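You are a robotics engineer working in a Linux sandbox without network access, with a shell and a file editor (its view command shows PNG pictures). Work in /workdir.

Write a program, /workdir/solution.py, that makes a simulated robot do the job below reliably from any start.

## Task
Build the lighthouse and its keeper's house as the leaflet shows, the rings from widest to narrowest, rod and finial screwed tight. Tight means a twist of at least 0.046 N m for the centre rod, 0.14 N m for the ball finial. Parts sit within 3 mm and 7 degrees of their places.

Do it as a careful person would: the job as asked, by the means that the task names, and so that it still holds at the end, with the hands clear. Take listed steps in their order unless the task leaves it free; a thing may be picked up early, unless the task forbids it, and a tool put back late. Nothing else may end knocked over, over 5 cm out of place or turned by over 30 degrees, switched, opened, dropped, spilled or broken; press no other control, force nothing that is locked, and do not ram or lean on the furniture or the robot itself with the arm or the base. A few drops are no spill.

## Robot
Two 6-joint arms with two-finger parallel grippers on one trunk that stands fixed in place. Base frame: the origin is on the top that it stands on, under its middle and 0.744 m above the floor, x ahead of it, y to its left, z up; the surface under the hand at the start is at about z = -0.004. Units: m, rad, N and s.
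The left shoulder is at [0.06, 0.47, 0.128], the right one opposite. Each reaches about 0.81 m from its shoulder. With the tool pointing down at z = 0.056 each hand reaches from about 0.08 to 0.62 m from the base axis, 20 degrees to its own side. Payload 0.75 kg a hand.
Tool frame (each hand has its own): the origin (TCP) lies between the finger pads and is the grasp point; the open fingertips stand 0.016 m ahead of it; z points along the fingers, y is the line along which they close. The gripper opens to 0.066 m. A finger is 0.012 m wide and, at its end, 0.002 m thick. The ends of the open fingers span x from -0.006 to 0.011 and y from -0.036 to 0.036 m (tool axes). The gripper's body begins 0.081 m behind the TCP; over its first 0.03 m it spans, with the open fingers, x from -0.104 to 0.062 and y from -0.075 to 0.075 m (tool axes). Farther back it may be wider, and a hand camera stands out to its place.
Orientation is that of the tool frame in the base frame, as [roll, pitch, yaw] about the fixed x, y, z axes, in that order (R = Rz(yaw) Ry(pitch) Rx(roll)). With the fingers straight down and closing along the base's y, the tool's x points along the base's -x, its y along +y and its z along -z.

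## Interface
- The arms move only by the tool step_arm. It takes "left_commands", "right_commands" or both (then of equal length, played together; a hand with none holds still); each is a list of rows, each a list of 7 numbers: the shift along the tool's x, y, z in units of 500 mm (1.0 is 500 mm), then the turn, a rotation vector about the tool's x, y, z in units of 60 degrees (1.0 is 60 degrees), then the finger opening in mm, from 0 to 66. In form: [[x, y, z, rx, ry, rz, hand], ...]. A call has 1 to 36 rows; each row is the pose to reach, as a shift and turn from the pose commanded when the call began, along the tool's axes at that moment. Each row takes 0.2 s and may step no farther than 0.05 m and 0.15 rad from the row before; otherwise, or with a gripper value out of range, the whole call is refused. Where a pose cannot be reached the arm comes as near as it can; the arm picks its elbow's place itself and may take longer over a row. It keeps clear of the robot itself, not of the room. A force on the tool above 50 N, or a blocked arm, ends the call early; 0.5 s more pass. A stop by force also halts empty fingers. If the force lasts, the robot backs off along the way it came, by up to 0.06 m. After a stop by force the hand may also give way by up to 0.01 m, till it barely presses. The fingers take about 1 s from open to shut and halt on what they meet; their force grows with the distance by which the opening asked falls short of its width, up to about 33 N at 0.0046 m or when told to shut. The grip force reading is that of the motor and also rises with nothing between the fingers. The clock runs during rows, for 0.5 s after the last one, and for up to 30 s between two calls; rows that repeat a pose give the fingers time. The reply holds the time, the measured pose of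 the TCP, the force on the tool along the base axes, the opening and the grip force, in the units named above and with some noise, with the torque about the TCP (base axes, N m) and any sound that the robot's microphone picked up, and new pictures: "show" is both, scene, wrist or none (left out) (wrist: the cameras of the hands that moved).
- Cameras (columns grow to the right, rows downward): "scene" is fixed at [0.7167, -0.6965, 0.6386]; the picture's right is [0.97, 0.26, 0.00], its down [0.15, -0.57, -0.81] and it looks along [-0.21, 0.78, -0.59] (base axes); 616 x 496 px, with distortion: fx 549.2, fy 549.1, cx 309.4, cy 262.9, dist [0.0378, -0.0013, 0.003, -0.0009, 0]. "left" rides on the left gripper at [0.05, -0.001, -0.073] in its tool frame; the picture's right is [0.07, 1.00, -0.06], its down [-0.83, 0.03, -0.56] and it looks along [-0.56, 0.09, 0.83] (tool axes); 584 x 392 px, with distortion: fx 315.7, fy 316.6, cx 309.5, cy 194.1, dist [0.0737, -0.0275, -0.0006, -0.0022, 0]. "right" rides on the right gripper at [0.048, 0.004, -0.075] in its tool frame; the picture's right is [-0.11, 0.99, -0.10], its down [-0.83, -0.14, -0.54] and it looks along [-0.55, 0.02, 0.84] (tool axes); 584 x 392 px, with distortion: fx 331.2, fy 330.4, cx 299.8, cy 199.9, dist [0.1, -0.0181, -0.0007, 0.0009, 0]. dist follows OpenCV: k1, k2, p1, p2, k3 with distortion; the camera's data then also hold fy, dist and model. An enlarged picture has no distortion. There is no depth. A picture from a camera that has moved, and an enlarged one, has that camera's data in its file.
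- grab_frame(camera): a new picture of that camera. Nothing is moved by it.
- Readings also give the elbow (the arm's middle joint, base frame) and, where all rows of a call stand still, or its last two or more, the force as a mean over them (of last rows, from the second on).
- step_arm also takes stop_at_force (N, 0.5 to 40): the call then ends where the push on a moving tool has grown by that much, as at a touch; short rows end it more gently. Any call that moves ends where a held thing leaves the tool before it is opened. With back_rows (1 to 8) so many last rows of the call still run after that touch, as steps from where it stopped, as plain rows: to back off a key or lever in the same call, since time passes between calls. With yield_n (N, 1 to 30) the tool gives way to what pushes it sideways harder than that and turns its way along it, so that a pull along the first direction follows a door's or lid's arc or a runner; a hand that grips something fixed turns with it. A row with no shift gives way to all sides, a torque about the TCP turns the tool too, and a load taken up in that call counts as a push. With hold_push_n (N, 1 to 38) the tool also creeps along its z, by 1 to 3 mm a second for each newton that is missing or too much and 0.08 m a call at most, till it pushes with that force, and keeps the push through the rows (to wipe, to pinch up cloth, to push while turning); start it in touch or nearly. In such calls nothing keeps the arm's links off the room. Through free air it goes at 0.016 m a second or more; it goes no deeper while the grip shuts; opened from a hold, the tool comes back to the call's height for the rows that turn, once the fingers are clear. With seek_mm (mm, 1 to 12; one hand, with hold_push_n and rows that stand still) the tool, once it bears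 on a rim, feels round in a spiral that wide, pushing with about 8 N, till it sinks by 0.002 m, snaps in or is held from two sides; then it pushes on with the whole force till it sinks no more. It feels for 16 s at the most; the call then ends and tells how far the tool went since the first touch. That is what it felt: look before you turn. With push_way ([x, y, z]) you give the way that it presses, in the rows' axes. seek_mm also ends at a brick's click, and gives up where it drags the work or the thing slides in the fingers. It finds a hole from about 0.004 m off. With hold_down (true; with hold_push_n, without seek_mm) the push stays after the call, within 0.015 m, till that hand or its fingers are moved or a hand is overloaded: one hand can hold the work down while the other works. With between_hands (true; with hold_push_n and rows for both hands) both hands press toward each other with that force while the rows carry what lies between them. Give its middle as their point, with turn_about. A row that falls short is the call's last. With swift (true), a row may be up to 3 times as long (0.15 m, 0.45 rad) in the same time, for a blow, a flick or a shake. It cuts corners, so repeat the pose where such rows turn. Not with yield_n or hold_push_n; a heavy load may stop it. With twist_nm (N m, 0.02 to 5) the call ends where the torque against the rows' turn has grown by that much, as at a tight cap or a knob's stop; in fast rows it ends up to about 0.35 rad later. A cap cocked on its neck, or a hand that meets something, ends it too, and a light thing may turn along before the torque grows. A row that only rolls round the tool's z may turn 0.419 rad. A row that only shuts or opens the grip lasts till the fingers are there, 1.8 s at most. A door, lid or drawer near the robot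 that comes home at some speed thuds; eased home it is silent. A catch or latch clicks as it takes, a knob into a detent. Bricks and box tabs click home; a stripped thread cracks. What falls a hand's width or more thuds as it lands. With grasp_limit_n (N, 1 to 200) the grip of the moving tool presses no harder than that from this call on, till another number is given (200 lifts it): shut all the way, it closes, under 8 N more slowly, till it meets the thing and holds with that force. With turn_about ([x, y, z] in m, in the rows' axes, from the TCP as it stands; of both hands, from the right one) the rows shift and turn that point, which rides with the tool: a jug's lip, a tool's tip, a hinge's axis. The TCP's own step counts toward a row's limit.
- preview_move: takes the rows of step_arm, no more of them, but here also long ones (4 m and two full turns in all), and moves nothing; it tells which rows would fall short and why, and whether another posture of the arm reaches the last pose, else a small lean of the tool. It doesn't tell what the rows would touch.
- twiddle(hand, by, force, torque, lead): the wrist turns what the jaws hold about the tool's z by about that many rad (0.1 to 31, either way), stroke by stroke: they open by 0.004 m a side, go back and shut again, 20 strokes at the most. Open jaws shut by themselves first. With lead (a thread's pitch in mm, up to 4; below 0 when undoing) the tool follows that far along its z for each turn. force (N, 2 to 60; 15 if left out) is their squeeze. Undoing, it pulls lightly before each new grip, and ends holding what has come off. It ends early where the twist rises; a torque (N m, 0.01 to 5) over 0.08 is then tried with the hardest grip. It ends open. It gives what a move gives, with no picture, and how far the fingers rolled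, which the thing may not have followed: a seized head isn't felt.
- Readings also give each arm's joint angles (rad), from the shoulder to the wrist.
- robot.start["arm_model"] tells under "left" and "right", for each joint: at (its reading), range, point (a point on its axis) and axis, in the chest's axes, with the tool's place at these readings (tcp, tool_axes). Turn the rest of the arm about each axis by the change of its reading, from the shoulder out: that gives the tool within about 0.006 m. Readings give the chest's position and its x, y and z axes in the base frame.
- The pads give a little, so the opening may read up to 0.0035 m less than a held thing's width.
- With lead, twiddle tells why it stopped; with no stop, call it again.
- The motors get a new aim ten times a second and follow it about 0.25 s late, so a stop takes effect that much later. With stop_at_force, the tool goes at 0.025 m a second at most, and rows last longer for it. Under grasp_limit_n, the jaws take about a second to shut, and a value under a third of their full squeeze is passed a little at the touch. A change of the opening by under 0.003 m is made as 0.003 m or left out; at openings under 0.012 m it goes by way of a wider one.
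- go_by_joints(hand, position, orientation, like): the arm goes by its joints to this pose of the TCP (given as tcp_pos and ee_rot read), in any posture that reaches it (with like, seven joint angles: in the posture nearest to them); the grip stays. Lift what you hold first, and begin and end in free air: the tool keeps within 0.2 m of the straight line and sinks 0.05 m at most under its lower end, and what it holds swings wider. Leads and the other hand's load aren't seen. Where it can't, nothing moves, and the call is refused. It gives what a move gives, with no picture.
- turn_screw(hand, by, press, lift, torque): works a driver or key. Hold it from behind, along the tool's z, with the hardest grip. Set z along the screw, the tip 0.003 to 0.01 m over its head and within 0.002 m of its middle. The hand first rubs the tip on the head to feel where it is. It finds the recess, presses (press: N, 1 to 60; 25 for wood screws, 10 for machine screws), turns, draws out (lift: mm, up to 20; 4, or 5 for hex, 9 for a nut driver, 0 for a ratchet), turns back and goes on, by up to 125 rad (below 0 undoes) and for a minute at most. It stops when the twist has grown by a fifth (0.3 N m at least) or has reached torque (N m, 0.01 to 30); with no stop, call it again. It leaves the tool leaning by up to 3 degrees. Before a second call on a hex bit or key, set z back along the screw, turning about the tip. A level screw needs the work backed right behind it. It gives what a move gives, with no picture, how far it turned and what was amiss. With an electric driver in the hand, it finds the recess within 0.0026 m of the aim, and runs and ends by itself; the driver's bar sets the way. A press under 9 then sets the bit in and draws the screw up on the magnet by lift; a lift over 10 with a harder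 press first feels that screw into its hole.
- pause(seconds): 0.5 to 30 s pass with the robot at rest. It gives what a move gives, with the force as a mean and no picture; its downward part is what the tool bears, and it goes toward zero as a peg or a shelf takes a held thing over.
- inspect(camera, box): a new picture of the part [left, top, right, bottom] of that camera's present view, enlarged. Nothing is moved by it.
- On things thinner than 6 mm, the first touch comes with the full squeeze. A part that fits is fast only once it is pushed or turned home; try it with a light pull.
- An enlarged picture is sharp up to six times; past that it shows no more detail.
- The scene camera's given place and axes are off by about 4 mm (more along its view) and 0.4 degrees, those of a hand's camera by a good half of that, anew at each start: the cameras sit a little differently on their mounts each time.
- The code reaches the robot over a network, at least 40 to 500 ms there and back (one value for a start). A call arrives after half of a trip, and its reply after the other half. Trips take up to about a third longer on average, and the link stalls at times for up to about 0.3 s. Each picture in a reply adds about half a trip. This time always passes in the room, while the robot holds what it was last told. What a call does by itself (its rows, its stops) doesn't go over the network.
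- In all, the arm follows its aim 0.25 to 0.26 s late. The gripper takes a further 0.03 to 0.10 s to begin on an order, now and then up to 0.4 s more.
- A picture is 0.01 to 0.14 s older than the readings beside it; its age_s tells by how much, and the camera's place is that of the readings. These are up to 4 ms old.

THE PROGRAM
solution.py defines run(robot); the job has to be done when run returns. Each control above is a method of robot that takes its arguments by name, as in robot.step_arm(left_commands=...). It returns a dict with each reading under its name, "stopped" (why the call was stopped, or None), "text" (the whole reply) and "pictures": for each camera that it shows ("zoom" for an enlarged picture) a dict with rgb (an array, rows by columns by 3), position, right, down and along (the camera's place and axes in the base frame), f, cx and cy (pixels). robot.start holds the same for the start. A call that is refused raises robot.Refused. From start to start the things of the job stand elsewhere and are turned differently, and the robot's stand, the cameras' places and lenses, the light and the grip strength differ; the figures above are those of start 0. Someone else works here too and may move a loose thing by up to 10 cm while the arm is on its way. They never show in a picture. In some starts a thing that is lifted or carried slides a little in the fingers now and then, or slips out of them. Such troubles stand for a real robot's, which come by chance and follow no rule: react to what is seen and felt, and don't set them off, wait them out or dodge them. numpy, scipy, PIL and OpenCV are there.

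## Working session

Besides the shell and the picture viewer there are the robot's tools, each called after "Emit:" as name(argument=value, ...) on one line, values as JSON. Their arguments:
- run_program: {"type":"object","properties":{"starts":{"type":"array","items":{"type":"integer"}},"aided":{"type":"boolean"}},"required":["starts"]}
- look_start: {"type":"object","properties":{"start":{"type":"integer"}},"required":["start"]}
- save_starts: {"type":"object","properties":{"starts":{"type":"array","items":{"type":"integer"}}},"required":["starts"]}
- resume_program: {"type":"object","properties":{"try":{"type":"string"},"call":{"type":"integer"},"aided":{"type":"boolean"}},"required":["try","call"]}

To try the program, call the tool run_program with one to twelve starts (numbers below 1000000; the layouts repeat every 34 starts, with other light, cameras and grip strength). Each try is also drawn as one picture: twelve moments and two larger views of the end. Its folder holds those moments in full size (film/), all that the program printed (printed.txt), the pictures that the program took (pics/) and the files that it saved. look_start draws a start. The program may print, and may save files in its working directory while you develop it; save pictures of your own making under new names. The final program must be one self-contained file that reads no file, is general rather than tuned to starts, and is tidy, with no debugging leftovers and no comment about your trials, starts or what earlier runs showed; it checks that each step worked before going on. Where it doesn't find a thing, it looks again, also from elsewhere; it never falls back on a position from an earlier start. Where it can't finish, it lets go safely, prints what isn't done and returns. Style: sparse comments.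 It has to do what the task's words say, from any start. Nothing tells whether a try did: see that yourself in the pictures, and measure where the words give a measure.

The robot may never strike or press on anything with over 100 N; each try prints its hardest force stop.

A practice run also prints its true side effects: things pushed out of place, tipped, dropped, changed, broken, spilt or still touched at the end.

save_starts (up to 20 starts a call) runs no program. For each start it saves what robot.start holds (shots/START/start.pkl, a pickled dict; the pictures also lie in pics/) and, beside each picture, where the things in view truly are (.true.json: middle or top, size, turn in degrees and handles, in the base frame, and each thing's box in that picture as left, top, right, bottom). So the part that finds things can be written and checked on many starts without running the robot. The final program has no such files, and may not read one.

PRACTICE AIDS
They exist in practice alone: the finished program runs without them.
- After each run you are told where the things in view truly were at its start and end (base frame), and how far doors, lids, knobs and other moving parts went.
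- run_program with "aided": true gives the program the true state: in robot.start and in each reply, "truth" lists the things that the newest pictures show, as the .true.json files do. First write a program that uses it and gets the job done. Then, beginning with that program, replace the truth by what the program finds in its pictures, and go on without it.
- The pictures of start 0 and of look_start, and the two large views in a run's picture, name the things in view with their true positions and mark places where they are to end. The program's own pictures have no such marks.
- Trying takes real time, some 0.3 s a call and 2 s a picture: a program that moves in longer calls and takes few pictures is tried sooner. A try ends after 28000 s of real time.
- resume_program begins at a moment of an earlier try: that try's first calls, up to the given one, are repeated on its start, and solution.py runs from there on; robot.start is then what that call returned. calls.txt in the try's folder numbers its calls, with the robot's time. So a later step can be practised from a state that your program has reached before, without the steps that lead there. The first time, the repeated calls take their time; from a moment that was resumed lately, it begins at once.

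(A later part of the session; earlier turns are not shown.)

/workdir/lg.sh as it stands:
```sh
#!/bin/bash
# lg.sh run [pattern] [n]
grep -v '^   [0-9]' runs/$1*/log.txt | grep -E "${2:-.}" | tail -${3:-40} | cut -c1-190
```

```bash
cd /workdir; ./lg.sh 022_start69 . 70
```

```text
#4 t7 r5 STEP spruce
#13 t7 r31 survey scene 18 missing []
#26 t59 r67 pick right lean 30 cost 0.8
#36 t80 r84 width 29.2/30.4 sq 22 [-0.9 -0.1 -1.6  0.2  0.3  0.4]
    43 thread [11.3 11.2 58.3] tilt 0.6 rock [402.9 -63.6] 84.2 [-3.1 -6.5  2.4]
    47 thread [-1.3  0.2 10.6] tilt 0.2 rock [403.  -63.5] 84.1 [1.  3.9 5. ]
    51 thread [ 0.4  0.3 11.1] tilt 0.3 rock [402.9 -63.6] 84.2 [ -7.  -12.6   0.6]
    55 thread [-0.8  0.3  2.1] tilt 0.4 rock [403.1 -63.6] 84.1 [1.3 3.6 4.9]
    60 press_home [-0.9 -0.3 -0.1] tilt 0.2 rock [403.1 -63.6] 84.1 [1.  2.5 7.2]
    64 press_home [-1.2 -0.2 -0.1] tilt 0.7 rock [403.1 -63.7] 84.1 [-1.9  0.2  8.6]
#64 t118 r136 let go drop 0
    69 check [-0.9 -0.1 -0.2] tilt 0.4 rock [402.6 -64.6] 84.2 
#69 t123 r143 DONE spruce [-0.9 -0.1 -0.2] rock [402.6 -64.6] 84.2
#69 t123 r143 STEP house
#69 t123 r143 pick left lean 42 cost 0.9
#82 t153 r166 width 38.6/40.2 sq 33 [ 0.6  0.2 -0.4  0.4  0.   0.4]
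    88 thread [18.3 -3.  52. ] tilt 0.3 rock [402.1 -64.3] 84.0 [-12.6  13.4  -0.1]
    92 thread [ 0.3  0.7 10.5] tilt 0.6 rock [402.1 -64.5] 84.2 [-11.3  14.9   1.5]
    96 thread [0.5 0.4 8.9] tilt 0.5 rock [402.1 -64.4] 84.2 [ 17.8 -22.3  -3.7]
    99 thread [ 0.5  0.4 -0.1] tilt 0.2 rock [402.1 -64.3] 84.2 [-0.9  1.   4.8]
    103 press_home [-0.4  0.4 -0.5] tilt 0.2 rock [402.2 -64.4] 84.2 [-0.7  1.   4.2]
    106 press_home [-0.2  0.3 -0.5] tilt 0.3 rock [402.2 -64.6] 84.2 [-2.6  3.6  5.9]
#106 t186 r211 let go drop 0
    110 check [-0.4  0.7 -0.1] tilt 0.1 rock [402.2 -64.6] 84.2 
#110 t191 r217 DONE house [-0.4  0.7 -0.1] rock [402.2 -64.6] 84.2
#110 t191 r217 STEP roof
#110 t191 r217 pick right lean 30 cost 0.8
!   [114 step_arm]  right hand out of reach, approached as far as the arm can: row 6 (row 6: the arm would meet the robot's body; short by 0.003 m and 0.0 rad)
!   [116 step_arm]  right hand out of reach, approached as far as the arm can: row 2 (row 2: the arm would meet the robot's body; short by 0.005 m and 0.0 rad)
!   [120 step_arm]  right hand out of reach, approached as far as the arm can: row 6 (row 6: the arm would meet the robot's body; short by 0.004 m and 0.0 rad)
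#121 t218 r238 SETBACK lost sight of the roof < step pick pick
Traceback (most recent call last):
  File "solution.py", line 1972, in run
    c.build()
    ~~~~~~~^^
  File "solution.py", line 1840, in build
    self.recover(setback)
    ~~~~~~~~~~~~^^^^^^^^^
  File "solution.py", line 1958, in recover
    def recover(s,e): s.say('SETBACK',e,'<',' '.join(f.name for f in traceback.extract_tb(e.__traceback__)[2:]));super().recover(e)
                                                                                                                 ~~~~~~~~~~~~~~~^^^
  File "solution.py", line 1866, in recover
    raise setback
  File "solution.py", line 1835, in build
    self.step(self.todo[0])
    ~~~~~~~~~^^^^^^^^^^^^^^
  File "solution.py", line 1950, in step
    s.save();s.say('STEP',n);super().step(n);t=s.things[n];r=s.things['rock'];tr=s.robot.truth.get('rock',{})
                             ~~~~~~~~~~~~^^^
  File "solution.py", line 1856, in step
    self.pick(thing, stance)
    ~~~~~~~~~^^^^^^^^^^^^^^^
  File "solution.py", line 1953, in pick
    s.say('pick',st.arm.side,'lean %.0f cost %.1f'%(np.arctan2(-st.grasp[2,0],-st.grasp[2,2])/DEG,st.cost));super().pick(t,st);s.say('width %.1f/%.1f sq %.0f'%(st.arm.width,st.width,st.arm.s
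                                                                                                            ~~~~~~~~~~~~^^^^^^
  File "solution.py", line 1606, in pick
    raise Lost(thing.name)
<run_path>.Lost: lost sight of the roof
```

```bash
cd /workdir && wc -l src/*.py exp/*.py *.py *.sh && cat lg.sh build.sh
```

```text
   171 src/a_geom.py
   129 src/b_shape.py
   106 src/c_kit.py
   128 src/d_belief.py
   231 src/e_view.py
    82 src/e_zfind.py
   190 src/f_arm.py
   178 src/g_cell.py
   164 src/h_plan.py
   156 src/i_find.py
   124 src/j_hand.py
   157 src/k_fit.py
    50 src/l_job.py
    23 exp/base0.py
    32 exp/base1.py
    83 exp/e10.py
    28 exp/e11.py
    35 exp/e12.py
    25 exp/e13.py
    35 exp/e14.py
    20 exp/e5.py
    31 exp/e6.py
    18 exp/e7.py
    10 exp/e8.py
    30 exp/e9.py
    30 exp/full.py
    80 exp/hook.py
    44 calib.py
    45 dev.py
    30 kin.py
    59 models.py
    14 mont.py
  1976 solution.py
     4 t1.py
    32 t10.py
    12 t11.py
    12 t12.py
    19 t2.py
    32 t3.py
    13 t4.py
    24 t5.py
    36 t6.py
    27 t7.py
    17 t8.py
    19 t9.py
     7 truth.py
     2 build.sh
     3 lg.sh
  4773 total
#!/bin/bash
# lg.sh run [pattern] [n]
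grep -v '^   [0-9]' runs/$1*/log.txt | grep -E "${2:-.}" | tail -${3:-40} | cut -c1-190
#!/bin/bash
cat src/[a-y]_*.py "${@:-src/z_run.py}" > solution.py; python3 -m py_compile solution.py
```

```bash
cd /workdir && cat src/a_geom.py src/b_shape.py src/c_kit.py
```

```text
import copy
import itertools
from functools import cached_property, lru_cache
from types import SimpleNamespace

import cv2
import numpy as np
from scipy.linalg import block_diag
from scipy.spatial import ConvexHull
from scipy.spatial.transform import Rotation

MM = 0.001
DEG = np.pi / 180
EX, EY, EZ = np.eye(3)


def unit(v):
    v = np.asarray(v, float)
    return v / np.maximum(np.linalg.norm(v, axis=-1, keepdims=True), 1e-12)


def norm(v):
    return float(np.linalg.norm(v))


def wrap(a):
    return (a + np.pi) % (2 * np.pi) - np.pi


def rot(v):
    return cv2.Rodrigues(np.asarray(v, float))[0]


def rotvec(R):
    return Rotation.from_matrix(R).as_rotvec()


def rz(a):
    c, s = np.cos(a), np.sin(a)
    return np.array([[c, -s, 0], [s, c, 0], [0, 0, 1.0]])


def ry(a):
    c, s = np.cos(a), np.sin(a)
    return np.array([[c, 0, s], [0, 1.0, 0], [-s, 0, c]])


def pose(p=(0, 0, 0), R=np.eye(3)):
    T = np.eye(4)
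    T[:3, :3], T[:3, 3] = R, p
    return T


def inv(T):
    return pose(-T[:3, :3].T @ T[:3, 3], T[:3, :3].T)


def apply(T, P):
    return np.asarray(P) @ T[:3, :3].T + T[:3, 3]


def shifted(T, d):
    return pose(T[:3, 3] + d, T[:3, :3])


def nudged(T, d):
    """Shift by d[:3] and turn by d[3:] about the pose's own origin, in outer axes."""
    return pose(T[:3, 3] + d[:3], rot(d[3:6]) @ T[:3, :3])


def gap(A, B):
    """The nudge that takes A to B."""
    return np.r_[B[:3, 3] - A[:3, 3], rotvec(B[:3, :3] @ A[:3, :3].T)]


def cross(a, b):
    a, b = np.asarray(a), np.asarray(b)
    return a[..., [1, 2, 0]] * b[..., [2, 0, 1]] - a[..., [2, 0, 1]] * b[..., [1, 2, 0]]


def carried(r):
    """Maps the nudge of a pose to that of a point which rides on it, r away."""
    J = np.eye(6)
    J[:3, 3:] = cross(r, np.eye(3))
    return J


def swing(a, b):
    """The least rotation that takes direction a to direction b."""
    c = cross(a, b)
    if norm(c) < 1e-9:
        return np.eye(3) if a @ b > 0 else rot(unit(cross(a, [0.3, 0.5, 0.8])) * np.pi)
    return rot(unit(c) * np.arctan2(norm(c), a @ b))


def angle(a, b):
    return float(np.arctan2(norm(cross(a, b)), a @ b))


def yaw_of(T):
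    return float(np.arctan2(T[1, 0], T[0, 0]))


def hand_axes(heading, lean):
    """Fingers down, then leant so that they point towards the heading."""
    return rz(heading) @ ry(np.pi - lean)


class Chain:
    """Kinematics of one arm: waist, shoulder, elbow and a ball wrist."""
    JOINTS = [0, 1, 3, 4, 5, 6]

    def __init__(self, model, chest):
        at, points = np.array(model['at'])[self.JOINTS], np.array(model['point'])[self.JOINTS] + chest
        side = np.sign(model['axis'][0][2])
        self.sign = np.array([side, 1, 1, side, 1, side])
        self.low, self.high = np.array(model['range'])[self.JOINTS].T
        self.shoulder = points[1]
        upper = points[2] - points[1]
        self.lengths = np.array([norm(upper), norm(points[4] - points[2]),
                                 norm(np.array(model['tcp']) + chest - points[4])])
        out = upper[:2] @ [np.cos(side * at[0]), np.sin(side * at[0])]
        self.crank = np.arctan2(out, upper[2]) - at[1]

    def frames(self, q):
        """The tool's pose, and a point on each joint's axis and its direction."""
        a = q * self.sign
        R0 = rz(a[0])
        elbow = self.shoulder + R0 @ ry(a[1] + self.crank)[:, 2] * self.lengths[0]
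        R2 = R0 @ ry(a[1] + a[2])
        wrist = elbow + R2[:, 2] * self.lengths[1]
        R3 = R2 @ rz(a[3])
        R = R3 @ ry(a[4]) @ rz(a[5])
        points = np.array([self.shoulder, self.shoulder, elbow, wrist, wrist, wrist])
        axes = np.array([EZ, R0[:, 1], R0[:, 1], R2[:, 2], R3[:, 1], R[:, 2]]) * self.sign[:, None]
        return pose(wrist + R[:, 2] * self.lengths[2], R), points, axes

    def fk(self, q):
        return self.frames(q)[0]

    def jacobian(self, q):
        T, points, axes = self.frames(q)
        return np.vstack([cross(axes, T[:3, 3] - points).T, axes.T])

    def gravity(self, q):
        """Roughly the torque of the arm's own weight at each joint."""
        T, points, axes = self.frames(q)
        masses = ((0.8, (points[1] + points[2]) / 2, 2), (0.8, (points[2] + points[3]) / 2, 4),
                  (1.0, apply(T, [-0.01, 0, -0.12]), 6))
        return sum((cross(at - points, -9.81 * kg * EZ) * axes).sum(1) * (np.arange(6) < n) for kg, at, n in masses)

    def refine(self, q, T):
        for _ in range(2):
            J = self.jacobian(q)
            q = q + J.T @ np.linalg.solve(J @ J.T + 1e-4 * np.eye(6), gap(self.fk(q), T))
        return q

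    def ik(self, T):
        """The postures with the elbow up: wrist bent down, and bent up."""
        upper, fore, hand = self.lengths
        w = T[:3, 3] - T[:3, 2] * hand - self.shoulder
        cosine = (w @ w - upper ** 2 - fore ** 2) / (2 * upper * fore)
        if abs(cosine) > 0.998:
            return []
        bend = np.arccos(cosine)
        lift = np.arctan2(np.hypot(w[0], w[1]), w[2]) - np.arctan2(fore * np.sin(bend), upper + fore * cosine)
        waist = np.arctan2(w[1], w[0])
        W = (rz(waist) @ ry(lift + bend)).T @ T[:3, :3]
        a = np.array([waist, lift - self.crank, bend + self.crank, np.arctan2(W[1, 2], W[0, 2]),
                      np.arccos(np.clip(W[2, 2], -1, 1)), np.arctan2(W[2, 1], -W[2, 0])])
        return [self.sign * a, self.sign * np.r_[a[:3], wrap(a[3] + np.pi), -a[4], wrap(a[5] + np.pi)]]


class Shape:
    """The edges and convex blocks of a part, in mm of the kit's drawing, origin under its middle."""

    def __init__(self):
        self.rims, self.flanks, self.wires, self.lines, self.hulls = [], [], [], [], []
        self.clear = False

    def block(self, points):
        self.hulls.append(ConvexHull(np.array(points, float)))
        return self

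    @cached_property
    def corners(self):
        return np.vstack([hull.points[hull.vertices] for hull in self.hulls])

    @cached_property
    def planes(self):
        faces = [np.unique(hull.equations.round(4), axis=0) for hull in self.hulls]
        most = max(len(f) for f in faces)
        return np.array([np.resize(f, (most, 4)) for f in faces]).transpose(1, 0, 2)

    @cached_property
    def skin(self):
        """Points all over the surface."""
        spacing = max(6.0, np.median(np.ptp(self.corners, axis=0)) / 12)
        points = [self.corners] + [np.c_[r * np.cos(a), r * np.sin(a), z + 0 * a]
                                   for r, z, _ in self.wires for a in [np.arange(0, 2 * np.pi, 0.2)]]
        for hull in self.hulls:
            for a, b, c in hull.points[hull.simplices]:
                n = int(max(norm(b - a), norm(c - a), norm(c - b)) / spacing) + 1
                u, v = np.array(np.triu_indices(n + 1)) / n
                points.append(a + np.outer(u, b - a) + np.outer(1 - v, c - a))
        points = np.vstack(points)
        first = np.unique(np.floor(points / spacing), axis=0, return_index=True)[1]
        return points[np.sort(first)]

    def turned(self, profile, at=(0, 0), smooth=False):
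        """A convex turned piece from (radius, height) pairs, bottom first."""
        p = np.array(profile, float)
        step = np.diff(np.vstack([[0, p[0, 1]], p, [0, p[-1, 1]]]), axis=0)
        normal = unit(np.c_[step[:, 1], -step[:, 0]])
        self.rims += [(*at, *p[k], *normal[k], *normal[k + 1], smooth) for k in range(len(p))]
        self.flanks += [(*at, *p[k], *p[k + 1]) for k in range(len(p) - 1)]
        a = np.arange(16) * np.pi / 8
        return self.block([(at[0] + r * np.cos(t), at[1] + r * np.sin(t), z) for r, z in p for t in a])

    def peg(self, at, z, height=8.0, radius=2.8):
        return self.turned([(radius, z), (radius, z + height - 0.9), (radius - 0.9, z + height)], at, True)

    def circle(self, radius, z, facing):
        """A circle on a face that looks up (1) or down (-1), or seen from all sides (0)."""
        self.rims.append((0, 0, radius, z, 0, facing or 1, 0, facing or -1, False))
        return self

    def wire(self, radius, z, half):
        self.wires.append((radius, z, half))
        return self

    def bore(self, radius, top):
        return self.circle(radius, top, 1).circle(radius, 0, -1)

    def faceted(self, points, smooth=False):
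        points = np.array(points, float)
        hull = ConvexHull(points)
        for k, corners in enumerate(hull.simplices):
            for m, other in enumerate(hull.neighbors[k]):
                a, b = hull.equations[k, :3], hull.equations[other, :3]
                if other > k and a @ b < 0.99:
                    self.lines.append((*points[np.delete(corners, m)], a, b, smooth))
        return self.block(points)

    def patch(self, points, normal):
        points = np.array(points, float)
        self.lines += [(a, b, normal, normal, False) for a, b in zip(points, np.roll(points, 1, 0))]
        return self

    def edges(self, eye, spacing):
        """Points and tangents of the edges that face the eye, and whether each is an outline."""
        out = []
        for x, y, r, z, ar, az, br, bz, smooth in self.rims:
            n = int(np.clip(2 * np.pi * r / spacing, 10, 90))
            a = (np.arange(n) + 0.5) * 2 * np.pi / n
            radial = np.c_[np.cos(a), np.sin(a), np.zeros(n)]
            P = radial * r + (x, y, z)
            sight = unit(eye - P)
            across = (sight * radial).sum(1)
            first, second = across * ar + sight[:, 2] * az > 0, across * br + sight[:, 2] * bz > 0
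            keep = (first ^ second) if smooth else (first | second)
            out.append((P[keep], cross(EZ, radial[keep]), (first ^ second)[keep]))
        for r, z, half in self.wires:
            n = int(np.clip(np.pi * r / spacing, 10, 60))
            a = (np.arange(n) + 0.5) * 2 * np.pi / n
            P, t = np.c_[r * np.cos(a), r * np.sin(a), np.full(n, z)], np.c_[-np.sin(a), np.cos(a), np.zeros(n)]
            out += [(P + side * unit(cross(t, eye - P)), t, np.zeros(n, bool)) for side in (half, -half)]
        for x, y, r0, z0, r1, z1 in self.flanks:
            e = eye - (x, y, z0)
            c = (r0 + (r1 - r0) / (z1 - z0) * e[2]) / max(np.hypot(e[0], e[1]), 1e-6)
            if abs(c) < 1:
                for a in np.arctan2(e[1], e[0]) + np.arccos(c) * np.array([1, -1]):
                    radial = np.array([np.cos(a), np.sin(a), 0])
                    out.append(along(radial * r0 + (x, y, z0), radial * r1 + (x, y, z1), spacing, True))
        for A, B, a, b, smooth in self.lines:
            first, second = (eye - A) @ a > 0, (eye - A) @ b > 0
            if first != second or (first and not smooth):
                out.append(along(A, B, spacing, first != second))
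        return [np.concatenate(part) for part in zip(*out)]

    def hides(self, eye, P, grow):
        """Which of the points lie behind this shape, seen from the eye."""
        normals = self.planes[..., :3]
        start = (normals @ eye + self.planes[..., 3] - grow)[..., None]
        rate = normals @ (P - eye).T
        t = -start / np.where(np.abs(rate) < 1e-9, 1e-9, rate)
        enter, leave = np.where(rate < 0, t, 0).max(0), np.where(rate >= 0, t, 1).min(0)
        return (enter.clip(0) < leave.clip(None, 1)).any(0)

    def distance(self, P):
        return (self.planes[..., :3] @ P.T + self.planes[..., 3:]).max(0).min(0)


def along(A, B, spacing, outline):
    n = int(np.clip(round(norm(B - A) / spacing), 1, 80))
    return A + np.outer((np.arange(n) + 0.5) / n, B - A), np.tile(unit(B - A), (n, 1)), np.full(n, outline)


def box(x, y, z):
    return list(itertools.product(x, y, z))


KIT_SCALE = 0.9625 * MM
MAT = 6.5 * MM
ROCK_TOP, ROD_TOP, STUD = 17.8, 217.0, 11.7
STUD_AT, SPRUCE_AT, HOUSE_AT = (58.8, -1.7), (-85.9, 27.9), (-29.7, -13.3)
RINGS = [f'ring {k + 1}' for k in range(7)]
# In the leaflet's order: each part, what it sits on, where, and how far what goes into it stands above that place.
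SEATS = {'spruce': ('rock', (*SPRUCE_AT, ROCK_TOP), 8), 'house': ('rock', (*HOUSE_AT, ROCK_TOP), 8),
         'roof': ('house', (0, 0, 32), 8), 'chimney': ('roof', (0, 0, 21), 8),
         'rod': ('rock', (*STUD_AT, ROCK_TOP), STUD),
         **{name: ('rod', (0, 0, z), ROD_TOP + STUD - z) for name, z in
            zip(RINGS + ['gallery', 'lens', 'glazing', 'cap', 'finial'], [*range(0, 169, 24), 178, 173.2, 203, 221])}}
SQUARE, PEGGED, SCREWED = ('house', 'roof'), ('spruce', 'house', 'roof', 'chimney'), ('rod', 'finial')
SIDES = {'house': [EX, -EX, EY, -EY, EZ], 'roof': [EX, -EX, (0, 16, 17)], 'spruce': [(1, 0, 0.28)]}


def rock_shape():
    rim = np.array([(-108.5, 48.8), (-113.1, -21.0), (-84.0, -55.8), (-5.9, -65.6), (83.5, -57.4), (120.4, -20.5),
                    (114.4, 32.4), (63.8, 60.9), (-44.7, 62.7)])
    shape = Shape().faceted([(*p, z) for p in rim for z in (0.8, 16.2)] + [(*p, 17.5) for p in rim - 1.2 * unit(rim)],
                            smooth=True)
    for at in (SPRUCE_AT, np.add(HOUSE_AT, (14, 0)), np.add(HOUSE_AT, (-14, 0))):
        shape.peg(at, 17.5)
    return shape.peg(STUD_AT, 17.5, 11.5)


def house_shape():
    shape = Shape().faceted(box((-26, 26), (-21, 21), (0.3, 31.7)))
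    for side in (1, -1):
        shape.patch([(side * 26, y, z) for y, z in oblong(-5, 5, 11.8, 22.8)], side * EX)
        for opening in (oblong(-20, -12, 11.8, 22.8), oblong(-5.1, 5.1, 0.4, 21), oblong(12, 20, 11.8, 22.8)):
            shape.patch([(x, side * 21, z) for x, z in opening], side * EY)
        shape.peg((side * 14, 0), 31.7)
    return shape


def leaflet_shape():
    """An A3 card that leans back on a foot, in true mm; it faces along x."""
    up = np.array([-np.sin(31 * DEG), 0, np.cos(31 * DEG)])
    face = [y * EY + h * up for y, h in oblong(-209, 209, 0, 300)]
    return Shape().patch(face, cross(EY, up)).block(face + [p - 4 * EX for p in face])


def glazing_shape():
    shape = Shape().turned([(17.6, 0), (17.6, 30)]).circle(17.6, 2.7, 0).circle(17.6, 0, 0)
    shape.clear = True
    return shape


def oblong(left, right, low, high):
    return [(left, low), (right, low), (right, high), (left, high)]


@lru_cache(None)
def shape_of(name):
    if name in RINGS:
        less = 1.6 * RINGS.index(name)
        return Shape().turned([(29 - less, 0.3), (27.43 - less, 23.65)]).bore(6.46, 23.65)
    return {
        'rock': rock_shape,
        'house': house_shape,
        'glazing': glazing_shape,
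        'leaflet': leaflet_shape,
        'mat': lambda: Shape().patch([(x, y, 6.7) for x, y in oblong(-149, 149, -418, 418)], EZ)
        .block(box((-149, 149), (-418, 418), (0, 6.7))),
        'rests': lambda: Shape().block(box((41, 55), (-16, 16), (0, 15))).block(box((191, 205), (-16, 16), (0, 15))),
        'spruce': lambda: Shape().turned([(15.45, 0), (15.9, 10.4), (10.35, 23.8)], smooth=True)
        .turned([(12.9, 23.8), (6.1, 39.75)]).turned([(8.9, 39.75), (0.6, 60)]),
        'roof': lambda: Shape().faceted(box((-28, 28), (-25, 25), (0, 4.9)) + box((-28, 28), (-8, 8), (21,)))
        .peg((0, 0), 21),
        'chimney': lambda: Shape().turned([(7.37, 0), (7.37, 16.9)]).turned([(8.4, 16.9), (8.4, 21)])
        .circle(4.9, 21, 1),
        'rod': lambda: Shape().turned([(5.9, 0), (5.9, ROD_TOP - 1.7), (4.2, ROD_TOP)], smooth=True)
        .peg((0, 0), ROD_TOP, 11.3),
        'gallery': lambda: Shape().turned([(28, 0), (28, 5.2)]).turned([(12.9, 5.2), (12.9, 9.7)]).bore(6.46, 9.7)
        .wire(26.6, 17.3, 0.6).wire(26.6, 11.75, 0.6),
        'lens': lambda: Shape().turned([(9.85, 0), (11.36, 2.5), (11.36, 18.7), (9.85, 21)], smooth=True).bore(6.4, 21),
        'cap': lambda: Shape().turned([(22, 0), (22, 7.9), (10.5, 18)]).bore(6.5, 18),
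        'finial': lambda: Shape().turned([(6.7, 0), (10, 4.3), (11.1, 8.8), (11.1, 17.2), (9.45, 21.6), (5.7, 24.6),
                                          (2.5, 26)], smooth=True),
    }[name]()


@lru_cache(None)
def finger_shape(opening):
    """Both fingers in tool axes, in mm."""
    shape, w = Shape(), opening / 2
    for side in (1, -1):
        shape.faceted(box((6.3, -3.5), (side * w, side * (w + 1.9)), (16,))
                      + box((18.2, -26), (side * (w + 6.3), side * (w + 28.6)), (-45,)))
        shape.block(box((12, -19), (side * (w + 7), side * (w + 27)), (-68,))
                    + box((24, -25), (side * (w + 6), side * (w + 27)), (-42,))
                    + box((13, -15), (side * (w + 4), side * (w + 17)), (-18,)))
    shape.lines = [line for line in shape.lines if max(line[0][2], line[1][2]) > 0]
    return shape


PALM = (Shape().block(box((-20, 14), (-76, 76), (-66, -90)) + box((-34, 28), (-20, 20), (-90, -98)))
        .block(box((-36, 28), (-24, 24), (-90, -150)) + box((-22, 22), (-28, 28), (-220,)))
        .block([(x, y, z) for x, z in ((-103, -83), (-114, -113), (-68, -135), (-30, -128), (-30, -110))
                for y in (-24, 24)])
        .block(box((25, 62), (-11, 11), (-66, -92))))
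FOREARM = Shape().block(box((-28, 28), (-32, 32), (-25, 315)))
UPPER_ARM = Shape().block(box((-50, 35), (-45, 45), (60, 325)))
TRUNK = Shape().block(box((-80, 80), (-80, 80), (-128, 30)))
```

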